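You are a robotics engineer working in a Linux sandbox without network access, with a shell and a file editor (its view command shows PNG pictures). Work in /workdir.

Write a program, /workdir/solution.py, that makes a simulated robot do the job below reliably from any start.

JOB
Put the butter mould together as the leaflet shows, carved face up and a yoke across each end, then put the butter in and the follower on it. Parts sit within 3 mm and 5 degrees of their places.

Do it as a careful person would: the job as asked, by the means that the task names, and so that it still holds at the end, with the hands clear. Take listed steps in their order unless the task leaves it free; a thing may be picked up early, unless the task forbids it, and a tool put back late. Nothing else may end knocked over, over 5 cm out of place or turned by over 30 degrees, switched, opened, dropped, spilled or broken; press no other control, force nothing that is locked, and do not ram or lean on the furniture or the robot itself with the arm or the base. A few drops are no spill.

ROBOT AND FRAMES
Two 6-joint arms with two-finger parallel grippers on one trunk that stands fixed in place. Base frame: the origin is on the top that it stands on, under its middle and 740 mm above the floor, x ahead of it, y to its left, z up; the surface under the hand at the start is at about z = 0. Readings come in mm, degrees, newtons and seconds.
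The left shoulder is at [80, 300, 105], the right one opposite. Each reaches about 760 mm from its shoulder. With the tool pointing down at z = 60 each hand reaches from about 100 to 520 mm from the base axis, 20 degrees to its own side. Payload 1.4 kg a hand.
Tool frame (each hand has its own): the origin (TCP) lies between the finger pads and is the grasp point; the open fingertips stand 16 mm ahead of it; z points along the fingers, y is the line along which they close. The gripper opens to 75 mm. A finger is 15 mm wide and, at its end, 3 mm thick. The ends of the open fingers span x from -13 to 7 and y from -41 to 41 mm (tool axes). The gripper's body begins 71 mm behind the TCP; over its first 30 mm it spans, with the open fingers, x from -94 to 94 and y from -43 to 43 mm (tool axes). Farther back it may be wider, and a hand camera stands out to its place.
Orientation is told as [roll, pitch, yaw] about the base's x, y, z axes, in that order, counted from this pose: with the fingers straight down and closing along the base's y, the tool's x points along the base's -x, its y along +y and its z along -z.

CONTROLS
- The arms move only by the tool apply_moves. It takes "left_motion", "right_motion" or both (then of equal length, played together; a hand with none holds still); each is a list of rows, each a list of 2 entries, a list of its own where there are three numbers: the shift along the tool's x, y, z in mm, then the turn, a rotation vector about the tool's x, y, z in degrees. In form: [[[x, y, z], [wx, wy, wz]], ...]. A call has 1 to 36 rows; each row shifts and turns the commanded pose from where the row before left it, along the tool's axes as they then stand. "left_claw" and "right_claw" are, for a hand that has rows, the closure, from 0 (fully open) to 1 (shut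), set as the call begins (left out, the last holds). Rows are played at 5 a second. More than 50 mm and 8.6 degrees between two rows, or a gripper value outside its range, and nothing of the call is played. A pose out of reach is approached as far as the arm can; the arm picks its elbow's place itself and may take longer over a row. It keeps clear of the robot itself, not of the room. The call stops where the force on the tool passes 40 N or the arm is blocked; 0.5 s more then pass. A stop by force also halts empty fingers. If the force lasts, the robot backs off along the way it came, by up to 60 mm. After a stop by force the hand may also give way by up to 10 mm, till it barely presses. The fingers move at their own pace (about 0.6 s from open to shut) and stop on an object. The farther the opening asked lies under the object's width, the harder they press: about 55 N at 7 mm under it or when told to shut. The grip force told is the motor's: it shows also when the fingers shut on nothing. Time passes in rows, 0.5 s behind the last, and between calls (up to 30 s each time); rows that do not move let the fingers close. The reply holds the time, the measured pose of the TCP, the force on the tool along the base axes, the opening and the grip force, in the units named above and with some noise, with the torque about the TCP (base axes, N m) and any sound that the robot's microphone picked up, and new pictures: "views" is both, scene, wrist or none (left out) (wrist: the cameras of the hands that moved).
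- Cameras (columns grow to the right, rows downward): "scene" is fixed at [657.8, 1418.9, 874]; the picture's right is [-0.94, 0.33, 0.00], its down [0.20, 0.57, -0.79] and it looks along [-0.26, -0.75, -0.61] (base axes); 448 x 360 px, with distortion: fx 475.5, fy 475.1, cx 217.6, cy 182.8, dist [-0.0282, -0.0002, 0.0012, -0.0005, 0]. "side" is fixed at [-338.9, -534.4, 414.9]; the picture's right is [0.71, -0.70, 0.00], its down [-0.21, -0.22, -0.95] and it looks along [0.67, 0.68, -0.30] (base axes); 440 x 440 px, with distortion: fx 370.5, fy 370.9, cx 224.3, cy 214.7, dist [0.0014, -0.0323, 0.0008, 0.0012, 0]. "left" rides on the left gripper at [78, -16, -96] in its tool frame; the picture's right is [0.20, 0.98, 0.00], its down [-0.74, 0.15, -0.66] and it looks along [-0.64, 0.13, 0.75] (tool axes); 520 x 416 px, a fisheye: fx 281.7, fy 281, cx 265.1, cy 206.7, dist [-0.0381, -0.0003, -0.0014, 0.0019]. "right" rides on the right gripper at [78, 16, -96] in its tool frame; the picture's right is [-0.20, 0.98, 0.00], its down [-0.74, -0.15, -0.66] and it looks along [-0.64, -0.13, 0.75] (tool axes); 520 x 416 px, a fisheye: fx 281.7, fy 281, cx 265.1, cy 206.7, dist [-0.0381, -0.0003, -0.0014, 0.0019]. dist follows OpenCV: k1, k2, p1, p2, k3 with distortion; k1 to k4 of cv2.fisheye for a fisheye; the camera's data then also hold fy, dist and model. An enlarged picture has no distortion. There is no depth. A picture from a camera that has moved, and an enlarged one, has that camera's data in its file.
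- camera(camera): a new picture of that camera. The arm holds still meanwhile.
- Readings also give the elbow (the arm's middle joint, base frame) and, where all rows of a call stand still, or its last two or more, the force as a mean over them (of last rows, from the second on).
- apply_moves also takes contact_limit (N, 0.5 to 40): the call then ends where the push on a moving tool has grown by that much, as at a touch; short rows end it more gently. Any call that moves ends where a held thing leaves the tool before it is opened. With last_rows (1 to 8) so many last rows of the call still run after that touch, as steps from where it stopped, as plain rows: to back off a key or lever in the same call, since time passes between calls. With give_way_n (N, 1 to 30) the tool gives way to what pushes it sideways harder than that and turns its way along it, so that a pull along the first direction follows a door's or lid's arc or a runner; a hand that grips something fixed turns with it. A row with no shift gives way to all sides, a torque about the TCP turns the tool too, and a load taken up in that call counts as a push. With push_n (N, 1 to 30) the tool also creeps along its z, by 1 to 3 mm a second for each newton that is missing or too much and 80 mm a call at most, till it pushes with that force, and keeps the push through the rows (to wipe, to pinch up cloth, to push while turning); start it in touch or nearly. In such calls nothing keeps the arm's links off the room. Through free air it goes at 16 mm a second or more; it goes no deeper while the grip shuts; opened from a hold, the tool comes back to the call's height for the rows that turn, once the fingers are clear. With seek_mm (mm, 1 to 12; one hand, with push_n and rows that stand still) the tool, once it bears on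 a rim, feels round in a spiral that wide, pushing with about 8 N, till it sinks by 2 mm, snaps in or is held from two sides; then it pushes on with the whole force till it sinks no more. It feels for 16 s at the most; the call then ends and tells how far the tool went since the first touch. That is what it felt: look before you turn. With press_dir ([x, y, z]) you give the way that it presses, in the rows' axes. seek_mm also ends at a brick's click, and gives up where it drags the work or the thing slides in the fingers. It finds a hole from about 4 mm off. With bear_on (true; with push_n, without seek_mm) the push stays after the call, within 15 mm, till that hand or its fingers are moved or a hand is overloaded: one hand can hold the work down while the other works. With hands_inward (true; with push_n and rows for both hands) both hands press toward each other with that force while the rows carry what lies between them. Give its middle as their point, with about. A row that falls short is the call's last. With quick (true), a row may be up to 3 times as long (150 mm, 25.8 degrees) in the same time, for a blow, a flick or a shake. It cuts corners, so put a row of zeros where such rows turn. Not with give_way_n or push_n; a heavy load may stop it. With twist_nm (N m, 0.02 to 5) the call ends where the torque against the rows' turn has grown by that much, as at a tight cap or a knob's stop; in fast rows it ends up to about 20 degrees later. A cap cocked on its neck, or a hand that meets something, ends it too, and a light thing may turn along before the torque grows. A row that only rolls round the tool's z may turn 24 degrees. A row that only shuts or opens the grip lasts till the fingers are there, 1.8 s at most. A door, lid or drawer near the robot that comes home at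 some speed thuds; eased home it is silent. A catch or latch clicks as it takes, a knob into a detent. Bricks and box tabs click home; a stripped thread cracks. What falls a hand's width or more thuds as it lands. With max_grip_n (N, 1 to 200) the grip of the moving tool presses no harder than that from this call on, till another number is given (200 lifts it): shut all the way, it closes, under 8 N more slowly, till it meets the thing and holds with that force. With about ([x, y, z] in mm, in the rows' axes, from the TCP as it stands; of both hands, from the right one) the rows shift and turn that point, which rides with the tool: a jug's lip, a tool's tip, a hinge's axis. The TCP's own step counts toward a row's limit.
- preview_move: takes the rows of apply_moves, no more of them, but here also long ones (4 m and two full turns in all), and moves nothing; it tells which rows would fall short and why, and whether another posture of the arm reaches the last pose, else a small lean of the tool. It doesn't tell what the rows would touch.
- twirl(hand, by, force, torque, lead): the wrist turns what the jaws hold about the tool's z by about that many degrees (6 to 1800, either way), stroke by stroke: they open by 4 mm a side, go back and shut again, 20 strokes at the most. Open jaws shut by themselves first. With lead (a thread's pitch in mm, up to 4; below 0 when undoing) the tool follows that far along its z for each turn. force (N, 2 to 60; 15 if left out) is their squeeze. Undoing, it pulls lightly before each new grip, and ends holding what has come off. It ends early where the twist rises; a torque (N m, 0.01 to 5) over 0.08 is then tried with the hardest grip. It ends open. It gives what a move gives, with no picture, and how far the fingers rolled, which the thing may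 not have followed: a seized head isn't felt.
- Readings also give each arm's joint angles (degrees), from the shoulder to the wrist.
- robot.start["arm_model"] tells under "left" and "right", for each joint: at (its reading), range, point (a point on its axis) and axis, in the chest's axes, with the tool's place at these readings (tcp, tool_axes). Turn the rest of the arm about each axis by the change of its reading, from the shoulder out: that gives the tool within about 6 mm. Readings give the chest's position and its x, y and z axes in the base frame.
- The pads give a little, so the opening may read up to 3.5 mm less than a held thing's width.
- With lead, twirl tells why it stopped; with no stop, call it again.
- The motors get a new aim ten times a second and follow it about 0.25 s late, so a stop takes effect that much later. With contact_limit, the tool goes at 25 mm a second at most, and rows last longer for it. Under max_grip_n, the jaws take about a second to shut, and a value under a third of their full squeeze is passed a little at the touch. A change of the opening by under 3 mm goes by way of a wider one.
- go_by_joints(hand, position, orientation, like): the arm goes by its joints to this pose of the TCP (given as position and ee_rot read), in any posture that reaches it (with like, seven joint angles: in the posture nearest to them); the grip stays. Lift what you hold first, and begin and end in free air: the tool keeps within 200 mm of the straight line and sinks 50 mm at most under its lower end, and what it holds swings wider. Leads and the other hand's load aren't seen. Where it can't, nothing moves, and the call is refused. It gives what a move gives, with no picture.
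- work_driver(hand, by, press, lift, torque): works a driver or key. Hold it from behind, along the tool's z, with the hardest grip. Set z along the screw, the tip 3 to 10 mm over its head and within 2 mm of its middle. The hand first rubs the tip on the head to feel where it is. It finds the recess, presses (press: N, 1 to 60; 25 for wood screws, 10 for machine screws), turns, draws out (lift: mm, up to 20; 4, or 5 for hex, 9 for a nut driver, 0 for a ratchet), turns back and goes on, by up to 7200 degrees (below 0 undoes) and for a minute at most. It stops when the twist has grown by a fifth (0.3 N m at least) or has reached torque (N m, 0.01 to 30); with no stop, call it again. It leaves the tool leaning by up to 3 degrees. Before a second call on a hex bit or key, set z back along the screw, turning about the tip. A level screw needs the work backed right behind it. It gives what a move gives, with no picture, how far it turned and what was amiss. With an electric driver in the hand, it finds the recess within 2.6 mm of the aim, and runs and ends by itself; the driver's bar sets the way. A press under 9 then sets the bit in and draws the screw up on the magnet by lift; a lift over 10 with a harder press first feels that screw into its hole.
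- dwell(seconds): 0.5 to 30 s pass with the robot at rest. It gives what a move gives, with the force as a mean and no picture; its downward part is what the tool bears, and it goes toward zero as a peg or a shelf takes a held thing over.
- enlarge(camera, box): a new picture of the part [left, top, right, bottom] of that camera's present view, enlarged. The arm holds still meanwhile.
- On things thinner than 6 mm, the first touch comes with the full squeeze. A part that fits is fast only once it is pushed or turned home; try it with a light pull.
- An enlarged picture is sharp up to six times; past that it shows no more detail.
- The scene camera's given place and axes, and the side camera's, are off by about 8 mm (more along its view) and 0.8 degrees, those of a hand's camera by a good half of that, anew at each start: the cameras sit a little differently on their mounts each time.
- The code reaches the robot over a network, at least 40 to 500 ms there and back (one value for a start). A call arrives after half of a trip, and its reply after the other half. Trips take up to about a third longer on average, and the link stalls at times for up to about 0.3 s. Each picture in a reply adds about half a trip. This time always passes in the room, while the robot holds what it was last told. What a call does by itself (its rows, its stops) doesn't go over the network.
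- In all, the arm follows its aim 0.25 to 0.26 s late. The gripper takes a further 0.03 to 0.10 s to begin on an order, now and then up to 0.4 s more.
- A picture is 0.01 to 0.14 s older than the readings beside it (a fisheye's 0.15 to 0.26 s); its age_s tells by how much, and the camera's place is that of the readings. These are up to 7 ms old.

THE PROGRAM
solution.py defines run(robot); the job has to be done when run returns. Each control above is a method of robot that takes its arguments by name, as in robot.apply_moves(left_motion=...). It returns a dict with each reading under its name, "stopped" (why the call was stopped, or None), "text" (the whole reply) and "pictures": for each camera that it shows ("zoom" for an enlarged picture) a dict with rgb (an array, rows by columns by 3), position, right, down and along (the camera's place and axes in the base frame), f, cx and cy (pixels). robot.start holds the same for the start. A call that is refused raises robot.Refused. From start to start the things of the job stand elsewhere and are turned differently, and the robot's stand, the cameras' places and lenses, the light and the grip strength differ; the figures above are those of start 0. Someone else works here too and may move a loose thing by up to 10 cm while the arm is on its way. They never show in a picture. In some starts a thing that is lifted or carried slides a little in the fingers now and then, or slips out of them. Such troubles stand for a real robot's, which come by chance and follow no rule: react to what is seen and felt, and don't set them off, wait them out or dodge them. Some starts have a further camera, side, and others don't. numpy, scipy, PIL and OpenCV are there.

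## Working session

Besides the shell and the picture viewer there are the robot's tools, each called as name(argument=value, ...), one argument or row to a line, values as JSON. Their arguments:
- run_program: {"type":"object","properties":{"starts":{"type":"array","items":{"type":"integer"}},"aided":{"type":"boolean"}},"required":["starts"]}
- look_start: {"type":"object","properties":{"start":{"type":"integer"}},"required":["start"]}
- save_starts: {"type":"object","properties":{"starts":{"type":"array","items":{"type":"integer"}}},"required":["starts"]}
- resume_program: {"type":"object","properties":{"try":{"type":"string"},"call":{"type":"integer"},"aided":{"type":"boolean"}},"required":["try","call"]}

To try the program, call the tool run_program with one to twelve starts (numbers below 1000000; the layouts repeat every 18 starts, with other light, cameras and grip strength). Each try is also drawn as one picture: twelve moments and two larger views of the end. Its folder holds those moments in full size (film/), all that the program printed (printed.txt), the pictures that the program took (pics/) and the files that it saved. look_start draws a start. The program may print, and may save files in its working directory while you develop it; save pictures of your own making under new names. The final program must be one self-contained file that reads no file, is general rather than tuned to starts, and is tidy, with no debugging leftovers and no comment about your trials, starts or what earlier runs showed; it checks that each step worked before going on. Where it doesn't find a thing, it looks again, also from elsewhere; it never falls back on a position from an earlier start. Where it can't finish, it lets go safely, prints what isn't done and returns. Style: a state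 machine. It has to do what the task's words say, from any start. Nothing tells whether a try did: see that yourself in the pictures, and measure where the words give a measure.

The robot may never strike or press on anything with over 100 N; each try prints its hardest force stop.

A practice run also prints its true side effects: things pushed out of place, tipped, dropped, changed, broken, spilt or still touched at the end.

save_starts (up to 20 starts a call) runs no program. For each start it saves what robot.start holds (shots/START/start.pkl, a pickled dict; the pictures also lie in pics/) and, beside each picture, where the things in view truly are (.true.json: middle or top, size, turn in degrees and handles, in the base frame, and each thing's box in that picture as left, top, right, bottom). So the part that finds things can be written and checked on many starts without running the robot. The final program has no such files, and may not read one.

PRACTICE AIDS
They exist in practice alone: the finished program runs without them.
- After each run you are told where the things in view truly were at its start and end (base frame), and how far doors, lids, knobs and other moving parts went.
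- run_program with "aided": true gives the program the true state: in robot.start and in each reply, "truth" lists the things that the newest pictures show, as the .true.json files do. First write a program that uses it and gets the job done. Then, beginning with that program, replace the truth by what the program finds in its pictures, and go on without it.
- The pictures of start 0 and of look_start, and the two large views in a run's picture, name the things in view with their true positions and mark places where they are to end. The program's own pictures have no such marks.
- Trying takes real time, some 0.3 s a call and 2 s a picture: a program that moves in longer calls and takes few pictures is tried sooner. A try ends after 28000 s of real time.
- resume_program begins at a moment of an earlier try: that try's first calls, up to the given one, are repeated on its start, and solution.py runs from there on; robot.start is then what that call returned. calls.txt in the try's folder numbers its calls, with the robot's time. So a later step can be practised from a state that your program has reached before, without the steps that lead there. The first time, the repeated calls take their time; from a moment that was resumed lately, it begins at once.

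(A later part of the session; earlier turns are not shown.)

```bash
cd /workdir; cat src/j_job.py
```

```text
# ---------------------------------------------------------------- setting a part into its seat

BITE = 3.5      # how far below the rim the leading corner is led, so that the part bears lightly on the rim
HALFWAY = 26    # the height at which an end board that has missed a dado shows it, and is not yet wedged


class Fitting:
    """Brings a held part into its seat. A corner goes in first and feels for the walls, and then the part is righted."""

    def __init__(self, scene, plan, attempt=0):
        self.scene, self.plan, self.arm, self.kind, grip = scene, plan, plan.arm, plan.part.kind, inverse(plan.part.local)
        for self.slant in (1, 0.6, 0.3):        # less tilt where the wrist cannot give it all
            rated = sorted(((self.arm.solve(raised(self.seat() @ self.kind.waiting(corner, self.slant) @ grip, 4))[1], corner)
                            for corner in self.kind.corners(plan.goal)), reverse=True)
            if rated[0][0] > 1:
                break
        self.room, self.corner = rated[attempt % max(sum(room > 2 for room, _ in rated), 1)]
        self.trim, self.target, self.rubbed = np.zeros(3), None, False

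    def seat(self):
        return self.scene.base.pose() @ self.plan.goal

    def aim(self, height, shifts=(0, 0), tilts=(0, 0), swivel=0):
        """The tool's pose with the leading corner so high above its seat and so far beyond its walls."""
        return self.seat() @ self.kind.entry(self.corner, height, shifts, np.multiply(self.slant, tilts), swivel) @ inverse(self.plan.part.local)

    def waiting(self):
        return self.seat() @ self.kind.waiting(self.corner, self.slant) @ inverse(self.plan.part.local)

    def height(self):
        return (inverse(self.seat()) @ self.plan.part.pose())[2, 3]

    def lead(self, wanted, pace, rounds=1):
        """Moves on from the last target. Where the soft joints leave the part behind, the target is set farther."""
        middle = apply(self.plan.part.local, self.kind.leads[1].level * Z)
        for _ in range(rounds):
            start, self.target = self.target, pose(self.trim) @ wanted
            self.arm.glide([self.target], pace, start)
            behind = (apply(wanted, middle) - apply(self.arm.tool.pose(), middle)) * (1, 1, 0)
            if np.linalg.norm(behind) < 0.9:
                return
            self.trim = np.clip(self.trim + 0.8 * behind, -6, 6)

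    def rub(self, radius):
        """Feels round in a spiral, bearing lightly on whatever holds the part up, so that it may drop in."""
        height, phases = self.height() - 2.5, np.linspace(0, 1, 25)
        self.trim, self.rubbed, start = np.zeros(3), True, self.target
        spiral = [self.aim(height, radius * np.sin(np.pi * phase) ** 0.5 * rot(Z * 6 * np.pi * phase)[:2, 0], swivel=np.sin(10 * np.pi * phase))
                  for phase in phases[:-1]]
        self.target = spiral[-1]
        self.arm.glide(spiral, 6, start)

    def held_up(self, level):
        excess = self.height() - max(level + 2.5, 1.3)
        return excess > 3.5 or excess > 0 and self.arm.bearing > 7

    def lower(self, height):
        """Goes straight down, warily at first, and gives up where the part stays held up."""
        start = self.height() - 4.5
        for level in np.linspace(start, height, 2 + int((start - height) / 10)) if start > height + 3 else [height]:
            self.trim /= 2
            self.lead(self.aim(level), 3)
            if self.held_up(level) and not self.rubbed:
                self.rub(5)
                self.lead(self.aim(level), 3)
            if self.held_up(level) and self.height() > 3:
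                raise Setback(f"the {self.kind.name} did not go in")

    def find_dados(self):
        """An edge of an end board that has missed its dado tips the side board outward. A swivel lets that fall back over it."""
        for swivel in (0, 3, 5):
            if swivel:
                self.arm.glide([self.aim(HALFWAY + 6, swivel=way * swivel) for way in (1, -1, 0)], 1.2)
                self.target = self.aim(HALFWAY + 6)
                self.lead(self.aim(HALFWAY), 2, 2)
            self.scene.belief.loosen(self.scene.base, NUDGED)
            self.scene.study(self.arm)
            if self.scene.splay(self.arm) < 3:
                return
        raise Setback("the end board has missed a dado and pushes the side boards apart")

    def run(self):
        along, across = self.kind.leads
        first, second = along.rim - BITE, across.rim - BITE
        tilted, rolled, push = (along.tilt, across.tilt), (0, across.tilt), along.push / 2 if first == second else 0
        self.lead(self.aim(first, (-along.back, -across.back), tilted), 3)
        self.lead(self.aim(first, (along.push, -across.back), tilted), 1.5, 3)
        self.lead(self.aim(first, (along.push, -across.back), rolled), 1.5)
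        self.lead(self.aim(second, (push, -across.back), rolled), 3)
        self.lead(self.aim(second, (push, across.push), rolled), 1.5, 4)
        self.lead(self.aim(second, (push, across.push)), 2.5, 3)
        self.lead(self.aim(second - 2, (push, across.push / 2)), 2.5)
        if self.kind is END:
            self.lower(HALFWAY)
            self.find_dados()
        self.lower(self.kind.drop or -2.5)


# ---------------------------------------------------------------- the job

PATIENCE = 14   # setbacks in a row after which the job is given up


State = Enum("State", "SEARCH CHOOSE CALIBRATE APPROACH DRAG GRIP OFFER RECEIVE CARRY INSERT SET_DOWN RELEASE TAMP INSPECT "
                      "RECOVER EXAMINE FINISH DONE")


class Job:
    """Each state is a method that does one step, checks it and names the next state."""

    def __init__(self, robot):
        self.robot, self.scene = robot, Scene(robot)
        self.planner = Planner(self.scene)
        self.lookout = Lookout(self.scene, self.planner)
        self.arm, self.plan, self.onward = self.scene.arms[0], None, None
        self.looks = 0          # in the present search
        self.attempts = 0       # with the present grip
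        self.setbacks = 0       # since a part last went into its place
        for arm in self.scene.arms:
            self.scene.study(arm)

    def run(self):
        state = State.SEARCH
        for _ in range(900):
            try:
                state = getattr(self, state.name.lower())()
            except (Setback, self.robot.Refused) as trouble:
                print(f"{state.name.lower()}: {trouble}")
                self.setbacks += 1
                state = State.DONE if state is State.FINISH else State.RECOVER if self.setbacks < PATIENCE + 4 else State.FINISH
            if state is State.DONE:
                return
        self.finish()

    # ------------------------------------------------------------ helpers

    def go(self, arm, joints, **options):
        way = self.planner.way(arm, joints, arm.load(), theirs=self.scene.other(arm).joints)
        if way is None:
            raise Setback(f"there is no clear way for the {arm.hand} arm")
        arm.travel(way, **options)

    def park(self, arm):
        if np.abs(arm.joints - arm.rest).max() > 5:
            self.go(arm, arm.rest)

    def use(self, arm):
        self.arm = arm
        self.park(self.scene.other(arm))

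    def look_around(self, arms, *focus):
        view = self.lookout.next_view(arms, self.arm)
        if view is None:
            return []
        self.use(view[0])
        self.arm.travel(view[1], opening=None if self.arm.held else NARROW, look=True)
        return self.scene.study(self.arm, *focus)

    def waiting_parts(self):
        """The parts of the kind that the leaflet has next."""
        for kind in LEAFLET_ORDER:
            parts = [thing for thing in self.scene.things if thing.kind is kind and thing.seat is None]
            if parts:
                return parts
        return []

    def missing(self, thing, fallen_at=None):
        """Starts a search for a thing that is not where it was, or for the holder that has gone with it."""
        if fallen_at is None and isinstance(thing.parent, Thing) and thing.parent.lost:
            thing = thing.parent
        if fallen_at is None and thing.kind.seats and (thing.parent or thing.sought):
            fallen_at = thing.pose()[:3, 3]
        thing.sought = True
        self.scene.lose(thing, fallen_at)
        self.lookout.suspect(thing.pose()[:3, 3])
        self.looks = 0
        return State.SEARCH

    def needed(self):
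        """The lost things that the job cannot do without."""
        return [thing for thing in self.scene.things if thing.lost and (not thing.kind.rack or self.scene.riders(thing))]

    def resume(self):
        """Goes on, by way of a search if a thing has got lost meanwhile."""
        for thing in self.needed():
            if thing.local is not None:
                return self.missing(thing)
        self.lookout.begin()
        return State.SEARCH

    def check_hold(self):
        """Looks how the part sits in the hand, and gives all that was seen."""
        arm, part, before = self.arm, self.arm.held, self.arm.held.local
        seen = self.scene.study(arm)
        if not arm.clasps(self.plan.width) or part not in seen:
            raise Setback(f"the {part.kind.name} is not in the hand as it should be")
        if part.shift(part.local, before) > 6:
            raise Setback(f"the {part.kind.name} has slid in the hand")
        return seen

    def sits(self, part):
        """Whether the part is in a seat. If so, it is booked there."""
        for seat, goal in self.scene.free_seats(part.kind):
            if self.scene.misfit(part, goal) < part.kind.slack:
                self.scene.belief.place(part, self.scene.base, goal, FLAT_ON_TOP)
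                part.seat, part.fallen, self.setbacks = seat, False, 0
                return True
        return False

    # ------------------------------------------------------------ states

    def search(self):
        scene, needed = self.scene, self.needed()
        if not any(thing.lost for thing in scene.things) or self.looks >= (24 if needed else 3):
            return State.CARRY if self.plan and self.plan.arm.held else State.CHOOSE
        vanished = [part for thing in needed if thing.local is not None for part in [thing, *scene.riders(thing)] if part.kind.seats]
        if self.looks == 9 and vanished and not scene.base.lost and not scene.strays():
            return self.missing(vanished[0], vanished[0].pose()[:3, 3])
        self.looks += 1
        self.look_around([self.arm] if self.arm.held and self.looks < 6 else scene.arms)
        for part in scene.strays():
            if len(scene.snapshots) >= 3 and not scene.find_fallen(part) and len(scene.snapshots) > 9:
                self.looks = 24
        return State.SEARCH

    def choose(self):
        self.plan, self.attempts, parts = None, 0, self.waiting_parts()
        if not parts or self.setbacks >= PATIENCE:
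            return State.FINISH
        for stray in self.scene.strays():
            self.setbacks += PATIENCE // 3
            return self.missing(stray)
        name, parts = parts[0].kind.name, [part for part in parts if self.scene.known(part)]
        if not parts or self.scene.base.lost:
            self.looks, self.setbacks = 0, self.setbacks + PATIENCE // 3
            self.lookout.begin()
            raise Setback(f"the {'base' if parts else name} has not been found")
        fallen = [part for part in parts if part.fallen]
        if any(map(self.sits, fallen)):
            return State.CHOOSE
        self.plan = next(filter(None, map(self.planner.tamping, fallen)), None)
        if self.plan:
            return State.TAMP
        self.plan = (self.planner.choose(fallen) or self.planner.choose([part for part in parts if not part.fallen])
                     or next(filter(None, map(self.planner.drag, fallen)), None))
        if self.plan is None:
            self.lookout.suspect(parts[0].pose()[:3, 3])
            self.look_around(self.scene.arms)
            raise Setback(f"there is no way to take the {name} to its place")
        return State.CALIBRATE

    def calibrate(self):
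        """An arm whose camera has seen little is not known well enough to grip. It takes a look at the base first."""
        self.lookout.suspect(self.scene.base.pose()[:3, 3])
        for arm in [self.scene.other(self.plan.arm)] * self.plan.righting + [self.plan.arm]:
            for _ in range(3):
                if arm.landmarks < 2:
                    self.look_around([arm])
        return State.APPROACH

    def approach(self):
        plan, scene = self.plan, self.scene
        arm, part, before = plan.arm, plan.part, plan.part.pose()
        self.use(arm)
        above = self.planner.aloft(arm, arm.solve(before @ plan.grip)[0], hand_points(WIDEST))
        self.go(arm, above, opening=plan.opening, look=True)
        scene.study(arm)
        for thing in (part, scene.base):
            if not scene.known(thing):
                self.setbacks += 1
                return self.missing(thing)
        if np.linalg.norm(part.pose()[:3, 3] - before[:3, 3]) > 20:
            return State.CHOOSE
        if not plan.width:
            return State.DRAG
        if not plan.righting:
            self.plan = self.planner.best(part, part.pose(), [(plan.seat, plan.goal)], [arm])
        return State.GRIP if self.plan else State.CHOOSE

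    def drag(self):
        """Presses lightly on the part and draws it along. Where it has got to is then looked at anew."""
        arm, plan = self.arm, self.plan
        first, last = plan.part.pose() @ plan.grip, plan.goal @ plan.grip
        arm.travel([arm.solve(raised(first, 20))[0]], 25)
        arm.settle(raised(first, 12))
        arm.glide([raised(first, -4), raised(last, -4), raised(last, 25)], 5)
        self.setbacks += 2
        return self.missing(plan.part, plan.goal[:3, 3])

    def grip(self):
        """Comes down along the faces that the pads are to take, with a last look on the way."""
        arm, plan, scene = self.arm, self.plan, self.scene
        part, before = plan.part, plan.part.pose()
        across = (before @ plan.grip)[:3, 1]
        up = unit(Z - across[2] * across)
        lift = (apply(before, part.shape.corners) @ up).max() + 8 - (apply(before @ plan.grip, finger_points(plan.width)) @ up).min()
        arm.travel([arm.solve(pose(lift * up) @ before @ plan.grip)[0]], 25, opening=plan.opening, look=True)
        if part.parent:
            scene.belief.loosen(part, spread([2, 0, 0], [1, 0, 0]))
        if part not in scene.study(arm, part) and (part.missed or not self.planner.regret(arm, part, plan.grip[None])):
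            self.planner.failures.append(plan)
            self.setbacks += 1
            return self.missing(part)
        if np.linalg.norm(part.pose()[:3, 3] - before[:3, 3]) > 10:
            return State.CHOOSE
        taking = part.pose() @ plan.grip
        if part.fallen or plan.opening < plan.width + 14:
            arm.settle(pose((lift - 3) * up) @ taking)
        arm.glide([pose((lift - 3) * up) @ taking, taking], 7)
        arm.grip(0, part.kind.squeeze)
        if not arm.clasps(plan.width):
            raise Setback(f"the fingers did not close on the {part.kind.name}")
        if part.parent:
            scene.belief.loosen(part.parent, NUDGED)
        scene.attach(part, arm.tool, GRIPPED)
        arm.held = part
        arm.glide([raised(arm.tool.pose(), 24)], 7)
        return State.CARRY

    def offer(self):
        """Holds the part out to the other hand."""
        giver, part = self.arm, self.plan.part
        giver.travel([self.planner.aloft(giver, giver.joints, giver.load())], look=True)
        self.check_hold()
        self.onward = self.planner.handover(giver, self.plan.width)
        if self.onward is None:
            return State.SET_DOWN
        self.go(giver, giver.solve(self.onward.goal @ inverse(part.local))[0], pace=30)
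        self.scene.belief.loosen(giver.linkage, np.diag(JOINT_DOUBT ** 2) / 4)
        giver.landmarks = 0
        return State.RECEIVE

    def receive(self):
        """The other hand takes the part, and only then the first lets go."""
        giver, plan, scene = self.arm, self.onward, self.scene
        taker, part = plan.arm, plan.part
        self.go(taker, taker.solve(backed(part.pose() @ plan.grip, 70))[0], opening=plan.opening, look=True)
        scene.study(taker, part)
        taker.glide([backed(part.pose() @ plan.grip, 42)], look=True)
        if part not in scene.study(taker, part):
            raise Setback(f"the {taker.hand} hand does not see the {part.kind.name} where it is held out")
        taker.settle(backed(part.pose() @ plan.grip, 36))
        taker.glide([part.pose() @ plan.grip], 5)
        taker.grip(0, part.kind.squeeze)
        if not taker.clasps(plan.width):
            raise Setback(f"the {taker.hand} hand did not close on the {part.kind.name}")
        scene.attach(part, taker.tool, GRIPPED + spread(1.3, 2))
        giver.held, taker.held, width = None, part, self.plan.width
        plan.seat, plan.goal = self.scene.free_seats(part.kind)[0]
        self.arm, self.plan, self.onward, self.attempts = taker, plan, None, 0
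        giver.grip(min(width + 14, WIDEST))
        giver.glide([backed(giver.tool.pose(), 35)], 6)
        return State.CARRY

    def carry(self):
        arm, part, scene = self.plan.arm, self.plan.part, self.scene
        self.use(arm)
        if self.attempts > 4 or self.setbacks >= PATIENCE or scene.base.lost:
            return State.SET_DOWN
        if self.plan.seat is None:
            return State.OFFER if self.plan.righting else State.SET_DOWN
        plan = (self.planner.best(part, None, [(self.plan.seat, self.plan.goal)], [arm])
                or self.planner.best(part, None, self.scene.free_seats(part.kind), [arm]))
        if plan is None or Fitting(scene, plan).room < -1.5:
            return State.SET_DOWN
        self.plan, before = plan, Fitting(scene, plan, self.attempts).waiting()
        self.go(arm, self.planner.aloft(arm, arm.solve(before)[0], arm.load()), look=True)
        if scene.base not in self.check_hold():
            self.attempts += not scene.base.missed
            return self.missing(scene.base)
        if np.linalg.norm(Fitting(scene, plan, self.attempts).waiting()[:3, 3] - before[:3, 3]) > 30:
            return State.CARRY
        return State.INSERT

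    def insert(self):
        """Fits the part into its seat, and looks whether it is there before the hand lets go."""
        arm, part, scene = self.arm, self.plan.part, self.scene
        fitting = Fitting(scene, self.plan, self.attempts)
        arm.travel([arm.solve(raised(fitting.waiting(), 4))[0]], 25, look=True)
        if scene.base not in self.check_hold():
            raise Setback("the base is not where it was")
        arm.settle(fitting.waiting())
        fitting.run()
        scene.belief.loosen(scene.base, NUDGED)
        scene.belief.loosen(part, arm.sliding() / 25)
        arm.glide([arm.tool.pose()], look=True)
        scene.study(arm)
        if self.attempts < 3 and (part.missed or scene.misfit(part, raised(self.plan.goal, part.kind.drop)) > part.kind.slack + 1.2):
            raise Setback(f"the {part.kind.name} is not in its seat yet")
        return State.RELEASE

    def set_down(self):
        """Lays the part on a free spot or, where that fails again and again, lowers it right where it is."""
        arm, plan, part = self.arm, self.plan, self.plan.part
        if self.attempts > 6 or self.setbacks > PATIENCE + 1:
            plan.seat, plan.goal = None, raised(part.pose(), -lowest(part.shape, part.pose()[None])[0])
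        else:
            if plan.seat is not None or plan.goal is None or self.attempts:
                self.planner.failures.append(plan)
                way_out = self.planner.to_table(arm, not plan.righting)
                if way_out is None:
                    raise Setback(f"there is no free spot for the {part.kind.name}")
                plan.seat, plan.goal = None, way_out.goal
            self.go(arm, arm.solve(raised(plan.goal, 20) @ inverse(part.local))[0], look=True)
            self.scene.study(arm)
        with suppress(Setback):
            arm.glide([raised(plan.goal, -2) @ inverse(part.local)], 4, contact_limit=15)
        arm.glide([arm.tool.pose()])
        return State.RELEASE

    def release(self):
        arm, plan, part, scene = self.arm, self.plan, self.plan.part, self.scene
        tips = apply(arm.tool.pose(), finger_points(arm.opening))[:, 2].min()
        top = apply(part.pose(), part.shape.corners)[:, 2].max()
        arm.held, part.fallen = None, tilt_of(part.pose()) > 5 or part.pose()[2, 3] > 6
        if plan.seat is None:
            scene.attach(part, None, spread([2, 2, 1], [0.5, 0.5, 2]))
        else:
            scene.belief.place(part, scene.base, plan.goal, LET_GO)
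        arm.grip(plan.width + (5 if part.kind is YOKE else 14))
        arm.glide([raised(arm.tool.pose(), top - tips + 8)], 7)
        if plan.seat is None:
            return self.missing(part, part.pose()[:3, 3]) if part.fallen else State.CHOOSE
        self.plan = self.planner.tamping(part) or plan
        return State.INSPECT if self.plan is plan else State.TAMP

    def tamp(self):
        """The butter falls the last of its way and may catch on the walls, so the shut fingertips follow it down."""
        arm, plan, scene = self.plan.arm, self.plan, self.scene
        self.use(arm)
        self.go(arm, arm.solve(raised(scene.base.pose() @ plan.goal @ plan.grip, 40))[0], opening=0, look=True)
        scene.study(arm)
        down = scene.base.pose() @ plan.goal @ plan.grip
        with suppress(Setback):
            arm.glide([raised(down, 30), down, down], 5, contact_limit=20)
        arm.glide([raised(down, 30)])
        scene.belief.place(plan.part, scene.base, plan.goal, LET_GO)
        return State.INSPECT

    def inspect(self):
        """Looks from two sides whether the part sits, and afresh from elsewhere if it does not seem to."""
        arm, part, scene = self.arm, self.plan.part, self.scene
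        arm.travel([self.planner.aloft(arm, arm.solve(raised(arm.tool.pose(), 15))[0], arm.load())], opening=WIDEST, look=True)
        views = [part in scene.study(arm, part)]
        self.lookout.focus(part)
        for look in range(4):
            if look == 2:
                scene.belief.place(part, scene.base, self.plan.goal, LET_GO)
                views = []
            views.append(part in self.look_around(scene.arms, part))
            if sum(views) > 1 and self.sits(part):
                return self.resume()
        self.setbacks += 1
        print(f"inspect: the {part.kind.name} does not sit in its place")
        if not any(views):
            return self.missing(part, part.pose()[:3, 3])
        scene.attach(part, None, spread(1.5, 1.5))
        return self.resume()

    def recover(self):
        """Gets the hands clear after a setback, and goes on with what is still held."""
        arm, other, plan = self.arm, self.scene.other(self.arm), self.plan
        self.attempts += 1
        if self.onward:
            self.planner.failures.append(self.onward)
            self.onward = None
        if np.linalg.norm(other.tool.pose()[:3, 3] - arm.tool.pose()[:3, 3]) < 110:
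            other.grip(min(other.opening + 14, WIDEST))
            other.glide([backed(other.tool.pose(), 35)], 6)
        if arm.held and arm.clasps(plan.width):
            self.scene.belief.loosen(self.scene.base, NUDGED)
            with suppress(Setback):
                arm.travel(self.planner.ascent(arm, arm.joints, arm.load() + 30 * Z), 10)
            return State.EXAMINE if self.attempts < 5 and self.setbacks < PATIENCE else State.CARRY
        part, place, arm.held = arm.held, arm.moment_ago(), None
        if part:
            self.missing(part, place)
        elif plan:
            self.planner.failures.append(plan)
        self.plan = None
        arm.grip(min(arm.opening + 20, WIDEST))
        arm.travel([self.planner.aloft(arm, arm.joints, arm.load())], 15)
        return State.SEARCH

    def examine(self):
        """A hand's own camera sees a part edge-on, so the other one looks from the side how it now sits between the pads."""
        arm, other, part = self.arm, self.scene.other(self.arm), self.arm.held
        self.use(arm)
        middle = flat(300, 0.15 * arm.kinematics.foot[1], 100, 0) @ pose(rotation=DOWN)
        self.go(arm, self.planner.aloft(arm, arm.solve(middle)[0], arm.load() + 30 * Z))
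        self.lookout.focus(part, arm.tool.pose()[:3, 1])
        for _ in range(2):
            view = self.lookout.next_view([other], other, arm.joints)
            if view:
                other.travel(view[1], opening=NARROW, look=True)
                if self.scene.examine(other):
                    break
        self.use(arm)
        return self.resume()

    def finish(self):
        left = [thing.kind.name for thing in self.scene.things if thing.kind.seats and thing.seat is None]
        print("Not in place: " + ", ".join(left) if left else "The mould is together, with the butter and the follower in it.")
        for arm in self.scene.arms:
            if arm.held:
                with suppress(Setback):
                    arm.glide([raised(arm.tool.pose(), -lowest(arm.held.shape, arm.held.pose()[None])[0])], 4, contact_limit=15)
                arm.held = None
                arm.grip(min(arm.opening + 14, WIDEST))
            self.park(arm)
        return State.DONE


def run(robot):
    Job(robot).run()
```

```bash
cd /workdir; grep -n "" runs/025_start408/trace.txt | awk -F'[][ ]' '{print}' | sed -n '/\[19[0-9] /,/\[30[0-9] /p' | cut -c1-210 | head -150
```

```text
275:[190 384s]    settle want [ 3.5 -2.5 31.5] got [ 8.6 -3.6 33.7] [8.9 3.7 0.9] F [-3.   0.8 -1.2]
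276:[191 386s]    glide want [ 3.5 -2.5 19. ] got [ 3.6 -3.4 17.3] [9.  4.  0.5] F [ 3.3 -1.6  0.9]
277:[192 387s]    glide want [-1.  -1.7 19. ] got [-0.1 -2.9 17.3] [9.1 3.8 0.3] F [ 2.7 -2.2  0.3]
278:[193 388s]    glide want [-1.6 -1.3 19. ] got [-0.8 -2.5 16.9] [9.1 3.8 0.3] F [ 0.2  0.1 -1.3]
279:[194 390s]    glide want [-2.7 -1.3 19. ] got [-3.  -0.4 17.1] [8.7 0.1 0.5] F [ 2.2 -0.6  0.7]
280:[195 392s]    glide want [ 0.  -2.8  4. ] got [ 1.7 -0.4  2.7] [ 8.6 -0.4  0.8] F [-0.3  0.6  1.3]
281:[196 393s]    glide want [-1.4  0.5  4. ] got [1.1 0.1 2.5] [ 8.9 -0.5  0.7] F [ 2.6 -2.6  0.1]
282:[197 394s]    glide want [-2.4  2.5  4. ] got [0.5 0.1 2.9] [ 9.6 -0.6  0.4] F [ 2.4 -3.1 -1.4]
283:[198 395s]    glide want [-2.8  4.2  4. ] got [0.6 0.3 3.2] [ 9.8 -0.6  0.4] F [ 1.6 -3.5 -1.5]
284:[199 396s]    glide want [-3.3  5.8  4. ] got [0.4 0.6 4.6] [10.1 -1.   0.4] F [ 2.3 -3.9  1. ]
285:[200 398s]    glide want [-3.7  7.2  4. ] got [-0.4  1.3  5.6] [ 1.3 -0.7  0.4] F [-1.  -0.3 -1.2]
286:[201 399s]    glide want [-3.3  7.8  4. ] got [0.3 2.6 4.9] [ 1.1 -0.6  0.6] F [-2.1 -1.8  0.1]
287:[202 400s]    glide want [-3.3  6.8  2. ] got [-0.   2.1  3.5] [ 1.  -0.6  0.5] F [0.5 0.4 8.4]
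288:[203 401s]    glide want [-1.7  2.9 -2.5] got [0.2 0.5 2.6] [ 0.9 -0.6  0.5] F [-4.2  2.9  7. ]
289:[204 402s]    glide want [0.2 0.5 2.6] got [0.3 0.2 3.2] [ 1.  -0.6  0.4] F [-2.2  1.7  4.1]
290:[204 402s]   track base True s1.4 q0.82 [-0.2 -1.   0.8  0.2  0.5  0.2]
291:[204 402s]   track yoke True s0.3 q0.86 [-0.2 -0.1  0.  -0.1  0.3  0. ]
292:[204 402s]   HELDFIT yoke m3.5 [-1.7  0.2  2.3  1.1  0.7  0.3]
293:[204 402s] == RELEASE yoke
294:[205 404s]    grip (19,) w 19.1 N 0.0
295:[206 406s]    glide err [0.5 1.4 0.9] [ 0.4 -0.2  0. ] w 19.1
296:[206 406s] == INSPECT yoke
297:[207 407s]   track yoke True s4.5 q0.92 [-2.2  4.   2.6  9.8  0.5  1. ]
298:[208 411s]   track yoke True s0.9 q0.89 [-0.3  0.2 -0.9  1.7 -0.4 -0.4]
299:[208 411s] sits yoke [-1.7  3.8  2.8 10.   0.2  0.9] m6.2 False
300:[209 416s]   track yoke True s1.1 q0.87 [ 0.4  0.2 -1.3  0.8 -0.4  0.1]
301:[209 416s] sits yoke [-1.7  3.9  2.5 10.3  0.1  0.8] m6.1 False
302:[210 420s]   track yoke True s3.4 q0.91 [ 0.7  3.7 -0.7  9.  -0.5  0.3]
303:[211 424s]   track yoke True s2.9 q0.82 [-1.4  0.6  3.1  4.9 -0.3  0.2]
304:[211 424s] sits yoke [-0.6  1.8  3.5  7.1 -0.1  0.4] m5.0 False
305:[211 424s] == SEARCH 
306:[211 424s] == CHOOSE 
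307:[211 424s] sits yoke [-0.6  1.8  3.5  7.1 -0.1  0.4] m5.0 False
308:[211 424s] plan yoke left x -44 lean 7 seat 1 cost 5.0 [319.8  65.4  60. ]
309:[211 424s] == CALIBRATE yoke
310:[211 424s] == APPROACH yoke
311:[213 435s] == GRIP yoke
312:[215 441s]    settle err [ 0.4 -0.1 -0.2] [-0.3 -0.3  0.1] w 40.0
313:[216 442s]    glide err [-0.1 -0.1 -0.1] [ 0.1 -0.1  0.2] w 40.0
314:[217 444s]    grip (0, 200) w 13.0 N 52.7
315:[218 445s]    glide want [ 0.3 -0.4 26. ] got [-0.1 -1.  23.4] [ 9.6 -0.4 -0. ] F [-0.  -1.  -3.3]
316:[218 445s] == CARRY yoke
317:[219 447s]   track base True s0.9 q0.53 [-0.4  0.8  0.3 -0.2  0.1  0.1] q0.55 [-0.3  0.9  0.4 -0.3  0.1  0.1]
318:[219 447s]   track yoke True s2.7 q0.72 [-1.5  0.5 -1.4  1.8 -0.3  0.1] q0.71 [-3.3  0.5 -1.   2.1  0.7  0.3]
319:[219 447s] == INSERT yoke
320:[220 449s]   track base True s1.2 q0.67 [ 0.5  0.  -0.9 -0.3  0.1  0.1] q0.69 [ 0.6  0.1 -0.8 -0.2  0.1  0.1]
321:[220 449s]   track yoke True s1.3 q0.92 [-0.4  0.  -0.8 -0.5 -0.  -0.1]
322:[221 453s]    settle want [ 3.5 -2.5 31.5] got [ 3.2 -3.1 31.4] [9.2 4.  0.5] F [-1.3 -0.8  0.2]
323:[222 455s]    glide want [ 3.5 -2.5 19. ] got [ 4.2 -2.1 17.2] [8.8 3.9 0. ] F [-0.1 -0.2  0.9]
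324:[223 456s]    glide want [-1.  -2.5 19. ] got [-2.4 -4.4 19. ] [ 9.3  4.4 -0.1] F [ 1.6  1.1 -1.1]
325:[224 458s]    glide want [ 0.2 -1.2 19. ] got [-2.9 -3.7 18.5] [ 9.2  4.3 -0.1] F [ 0.1 -0.5  0.4]
326:[225 459s]    glide want [ 1.8 -0.5 19. ] got [ 0.6 -1.6 17.4] [9.  4.2 0.1] F [-1.5 -2.4 -0.5]
327:[226 460s]    glide want [-0.5 -1.4 19. ] got [ 0.1 -0.7 17. ] [ 9.1 -0.1 -0.1] F [ 1.5  1.7 -0.7]
328:[227 462s]    glide want [-0.1 -2.8  4. ] got [ 2.3 -2.1  5.9] [ 9.  -0.6  0.1] F [-1.1  1.9 11.7]
329:[228 464s]    glide want [-2.   1.4  4. ] got [-0.4 -0.8  6.2] [10.  -0.4 -0.2] F [-0.5 -0.1  6.5]
330:[229 465s]    glide want [-1.6  3.6  4. ] got [-0.9 -0.6  6.1] [10.4 -0.4 -0.2] F [-1.2 -1.5  6.3]
331:[230 466s]    glide want [-0.9  5.6  4. ] got [-1.1 -0.4  6.3] [10.9 -0.2 -0.2] F [-0.9 -2.9  4.6]
332:[231 467s]    glide want [0.  7.4 4. ] got [-0.8  1.9  4.5] [10.7 -0.4 -0.1] F [-1.4 -1.2 -0.9]
333:[232 469s]    glide want [0.  7.4 4. ] got [-0.8  2.9  3. ] [ 1.4  0.2 -0.5] F [ 0.8  0.6 -0.1]
334:[233 470s]    glide want [0.7 6.4 4. ] got [-0.7  2.8  3.3] [ 1.2  0.2 -0.5] F [ 0.2 -0.7 -2. ]
335:[234 471s]    glide want [1.3 5.6 4. ] got [-0.1  2.6  3.3] [ 1.   0.2 -0.5] F [ 0.8  1.8 -0.1]
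336:[235 472s]    glide want [1.5 3.8 2. ] got [-0.6  1.7  2. ] [ 0.4  0.3 -0.4] F [-0.   0.6 -0.2]
337:[236 473s]    glide want [ 1.   1.  -2.5] got [ 0.1  1.6 -0.7] [ 0.1  0.3 -0.3] F [ 0.1  0.2 12.8]
338:[237 474s]    glide want [ 0.1  1.6 -0.7] got [-0.4  1.8 -0.2] [ 0.2  0.4 -0.4] F [-0.3 -0.2  9.3]
339:[237 474s]   track base True s1.6 q0.74 [-1.2  1.  -1.3 -0.4  0.2  0.1] q0.69 [-1.4  0.8 -1.7 -0.3  0.   0.2]
340:[237 474s]   track yoke True s1.1 q0.86 [-0.3  0.3 -1.  -0.5  0.5 -0.1]
341:[237 474s]   HELDFIT yoke m2.0 [ 1.3 -0.9  0.4  0.1 -0.1 -0.5]
342:[237 474s] == RELEASE yoke
343:[238 478s]    grip (19,) w 18.7 N 0.1
344:[239 479s]    glide err [-0.5 -0.7 -0.8] [-0.2 -0.1 -0.2] w 18.7
345:[239 479s] == INSPECT yoke
346:[240 480s]   track yoke True s3.3 q0.52 [ 4.  -2.2  2.   0.6  4.5 -3. ] q0.53 [ 3.1 -2.   0.9  0.7  7.5 -2.8]
347:[241 485s]   track yoke False s0.0 q0.25 [-1.1 -0.8 -2.3  0.5  1.   0. ] q0.32 [-14.6  -0.7   5.9   3.4  -2.3  -6. ]
348:[242 489s]   track yoke True s4.7 q0.57 [ 1.  -0.5  1.   2.9  0.7  0.5] q0.68 [ 4.3  0.3  6.3  7.4 -6.   0.6]
349:[242 489s] sits yoke [ 7.4 -2.   5.6  6.3 -1.2 -1.9] m12.4 False
350:[243 493s]   track yoke True s6.6 q0.51 [-1.  -5.3 -2.4  0.1  4.8 -2.3] q0.63 [-3.1  5.7 -1.5  3.6 11.2  9.1]
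351:[244 497s]   track yoke True s1.1 q0.54 [ 0.3 -1.3 -1.1  0.1 -1.7 -0.8] q0.57 [ 1.4 -2.  -2.2  0.2 -2.2 -1. ]
352:[244 497s] sits yoke [-2.4  4.4 -2.2  2.4  8.6  9.3] m16.4 False
353:[244 497s] == SEARCH 
354:[244 497s] == CHOOSE 
355:[244 497s] sits yoke [-2.4  4.4 -2.2  2.4  8.6  9.3] m16.4 False
356:[244 497s] plan yoke left x -44 lean 14 seat 1 cost 4.7 [322.1  67.8  54.2]
357:[244 497s] == CALIBRATE yoke
358:[244 497s] == APPROACH yoke
359:[245 505s]   track yoke False s0.0 q0.36 [-2.2  3.2 -2.6  2.3  1.9 -2. ] q0.41 [ -2.6 -11.9  -5.9  -0.2   2.6  -1.6]
360:[245 505s] == SEARCH 
361:[246 510s]   track side board None s0.0 q0.62 [ 0.  -0.6 -0.5  0.2 -0.  -0.1] q0.64 [ 1.1  6.1 -1.7  5.6 -0.8 -0.3]
362:[246 510s]   track side board None s0.0 q0.44 [-1.1 -1.3 -1.4  0.  -0.2  0.9] q0.53 [ 3.6 13.7  3.7  3.8 -4.7 -0.2]
363:[246 510s]   track end board None s0.0 q0.68 [ 3.4  1.   0.  -0.3  0.7  0.6] q0.73 [0.9 2.8 0.5 1.2 3.2 2.8]
364:[246 510s]   track end board None s0.0 q0.62 [-0.2 -1.7  0.3 -0.   0.   0. ] q0.60 [-0.5 -0.6  1.8  0.5 -3.1 -2.3]
365:[246 510s]   track print block True s1.7 q0.73 [ 0.4 -1.8 -1.2  0.   0.1 -0.6] q0.76 [-3.  -3.1 10.4  2.1 -0.9 -0.7]
366:[246 510s] == SEARCH 
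367:[247 516s]   track side board True s1.2 q0.83 [ 0.8 -0.6 -1.7  0.1  0.2  0.1]
368:[247 516s]   track side board None s0.0 q0.57 [ 1.1 -1.6 -3.5 -0.   0.3 -0.2] q0.62 [ 0.7 -2.1 -6.6 -3.9  0.7  0.9]
369:[247 516s]   track end board None s0.0 q0.51 [1.2 0.  1.4 0.  0.3 0. ] q0.55 [0.8 0.5 1.2 0.1 1.5 0.9]
370:[247 516s]   track end board True s6.0 q0.41 [-0.2 -1.3 -0.2  0.3 -0.   0.1] q0.80 [2.9 1.  3.2 2.5 1.  6. ]
371:[247 516s]   track print block None s0.0
372:[247 516s] == SEARCH 
373:[248 521s]   track side board True s0.7 q0.84 [ 0.1 -0.8 -0.2 -0.5 -0.  -0.1]
374:[248 521s]   track side board None s0.0 q0.32 [ 0.9  1.8  0.1 -0.6  0.2  0.4] q0.39 [  9.7   3.9 -11.7  -2.5  -1.4   0.4]
375:[248 521s]   track end board None s0.0 q0.63 [ 2.4  0.5  0.7 -0.   0.3 -0. ] q0.63 [ 2.7  0.8  0.5 -0.   1.   1.8]
376:[248 521s]   track end board None s0.0 q0.58 [ 2.4 -1.4 -1.6 -1.4  0.4 -0.3] q0.57 [ 2.4 -2.  -0.9 -1.4  0.4 -0.8]
377:[248 521s]   track print block True s1.8 q0.73 [-0.9  1.6 -0.4 -0.1  0.1  0. ] q0.70 [-4.5  2.2  1.9 -2.8 -0.7 -1.9]
378:[248 521s]   FALLEN yoke False 3
379:[248 521s] == SEARCH 
380:[249 538s]   track side board None s0.0 q0.67 [-0.7  0.2 -0.   0.1 -0.  -0.1] q0.67 [-0.5  0.9  0.3  1.  -0.2 -0.2]
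381:[249 538s]   track side board None s0.0 q0.25 [ 1.  -0.3 -0.1  0.1  0.2 -0.5] q0.38 [ 7.8 10.1 -9.2 -9.3  1.4 -0.3]
382:[249 538s]   track end board None s0.0
383:[249 538s]   track end board None s0.0 q0.64 [ 2.2 -0.4 -1.8 -0.3 -0.2 -0.9] q0.63 [ 3.4  1.1 -2.1  0.7 -1.5 -1.9]
384:[249 538s]   track print block None s0.0
385:[249 538s]   FALLEN yoke False 4
386:[249 538s] == SEARCH 
387:[250 559s]   track side board None s0.0 q0.67 [-0.6 -0.   0.6 -0.  -0.  -0.1] q0.64 [-3.   1.3 11.  -0.7  0.3 -0. ]
388:[250 559s]   track side board None s0.0 q0.34 [-1.8  0.9 -0.6 -0.1  0.1 -1. ] q0.35 [ 0.5  6.6  1.3  1.5 -1.4  1.6]
389:[250 559s]   track end board True s2.6 q0.77 [2.8 1.  1.6 0.2 0.3 0.1] q0.79 [0.9 1.1 3.2 0.5 2.4 0.4]
390:[250 559s]   track end board None s0.0 q0.63 [ 1.8 -4.3 -1.1 -3.4 -0.2 -2. ] q0.65 [ 2.  -5.8 -1.2 -4.6 -0.3 -2.5]
391:[250 559s]   track print block None s0.0 q0.66 [ 3.  -3.   2.4 -0.2  0.   0.2] q0.70 [ 3.8 -2.   5.9  0.4  0.  -0.1]
392:[250 559s]   FALLEN yoke False 5
393:[250 559s] == SEARCH 
394:[251 583s]   track side board None s0.0
395:[251 583s]   track side board None s0.0
396:[251 583s]   track end board None s0.0
397:[251 583s]   track end board None s0.0
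398:[251 583s]   track print block None s0.0
399:[251 583s]   FALLEN yoke False 6
400:[251 583s] == SEARCH 
401:[252 600s]   track side board None s0.0
402:[252 600s]   track side board None s0.0
403:[252 600s]   track end board None s0.0
404:[252 600s]   track end board None s0.0
405:[252 600s]   track print block None s0.0
406:[252 600s]   FALLEN yoke False 7
407:[252 600s] == SEARCH 
408:[253 619s]   track side board True s0.6 q0.78 [-0.4  0.3 -0.3 -0.   0.   0.2] q0.77 [-0.1  0.9  0.1  0.2 -0.3  0.5]
409:[253 619s]   track side board None s0.0 q0.33 [-0.1 -1.3 -1.3  0.2  0.3  0. ] q0.51 [-1.3  9.7 12.5  5.   2.   0.8]
410:[253 619s]   track end board True s1.8 q0.88 [ 1.4  0.4  1.5  0.1  0.1 -0.1]
411:[253 619s]   track end board True s0.7 q0.76 [ 1.2 -0.1 -1.9 -0.2  0.5 -1.1] q0.76 [ 0.5 -0.6 -2.4 -0.4  1.2 -2.2]
412:[253 619s]   track print block None s0.0
413:[253 619s]   FALLEN yoke False 8
414:[253 619s] == SEARCH 
415:[254 638s]   track side board True s0.3 q0.71 [ 0.3  0.1 -0.5  0.1  0.1 -0. ] q0.69 [ 0.4  0.5 -0.8  0.4  0.1 -0.1]
416:[254 638s]   track side board None s0.0 q0.61 [-0.7 -1.2 -0.7  0.4 -0.6  0.5] q0.67 [ 0.2 -0.5 -8.6  0.7 -2.6  0.3]
417:[254 638s]   track end board True s1.8 q0.73 [ 1.4  0.5  0.5 -0.1  0.1  0.2] q0.73 [ 1.8  0.9  0.9  0.4 -0.1  1.4]
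418:[254 638s]   track end board True s1.9 q0.76 [-0.1  5.1 -0.8  4.1  0.7  0.5] q0.71 [ 1.2 -1.  -2.2 -1.2 -0.4 -1. ]
419:[254 638s]   track print block True s0.6 q0.85 [-0.3 -0.  -0.8  0.   0.2  0.1]
420:[254 638s]   FALLEN yoke False 9
421:[254 638s] == SEARCH 
422:[255 659s]   track side board None s0.0
423:[255 659s]   track side board None s0.0
424:[255 659s]   track end board None s0.0
```

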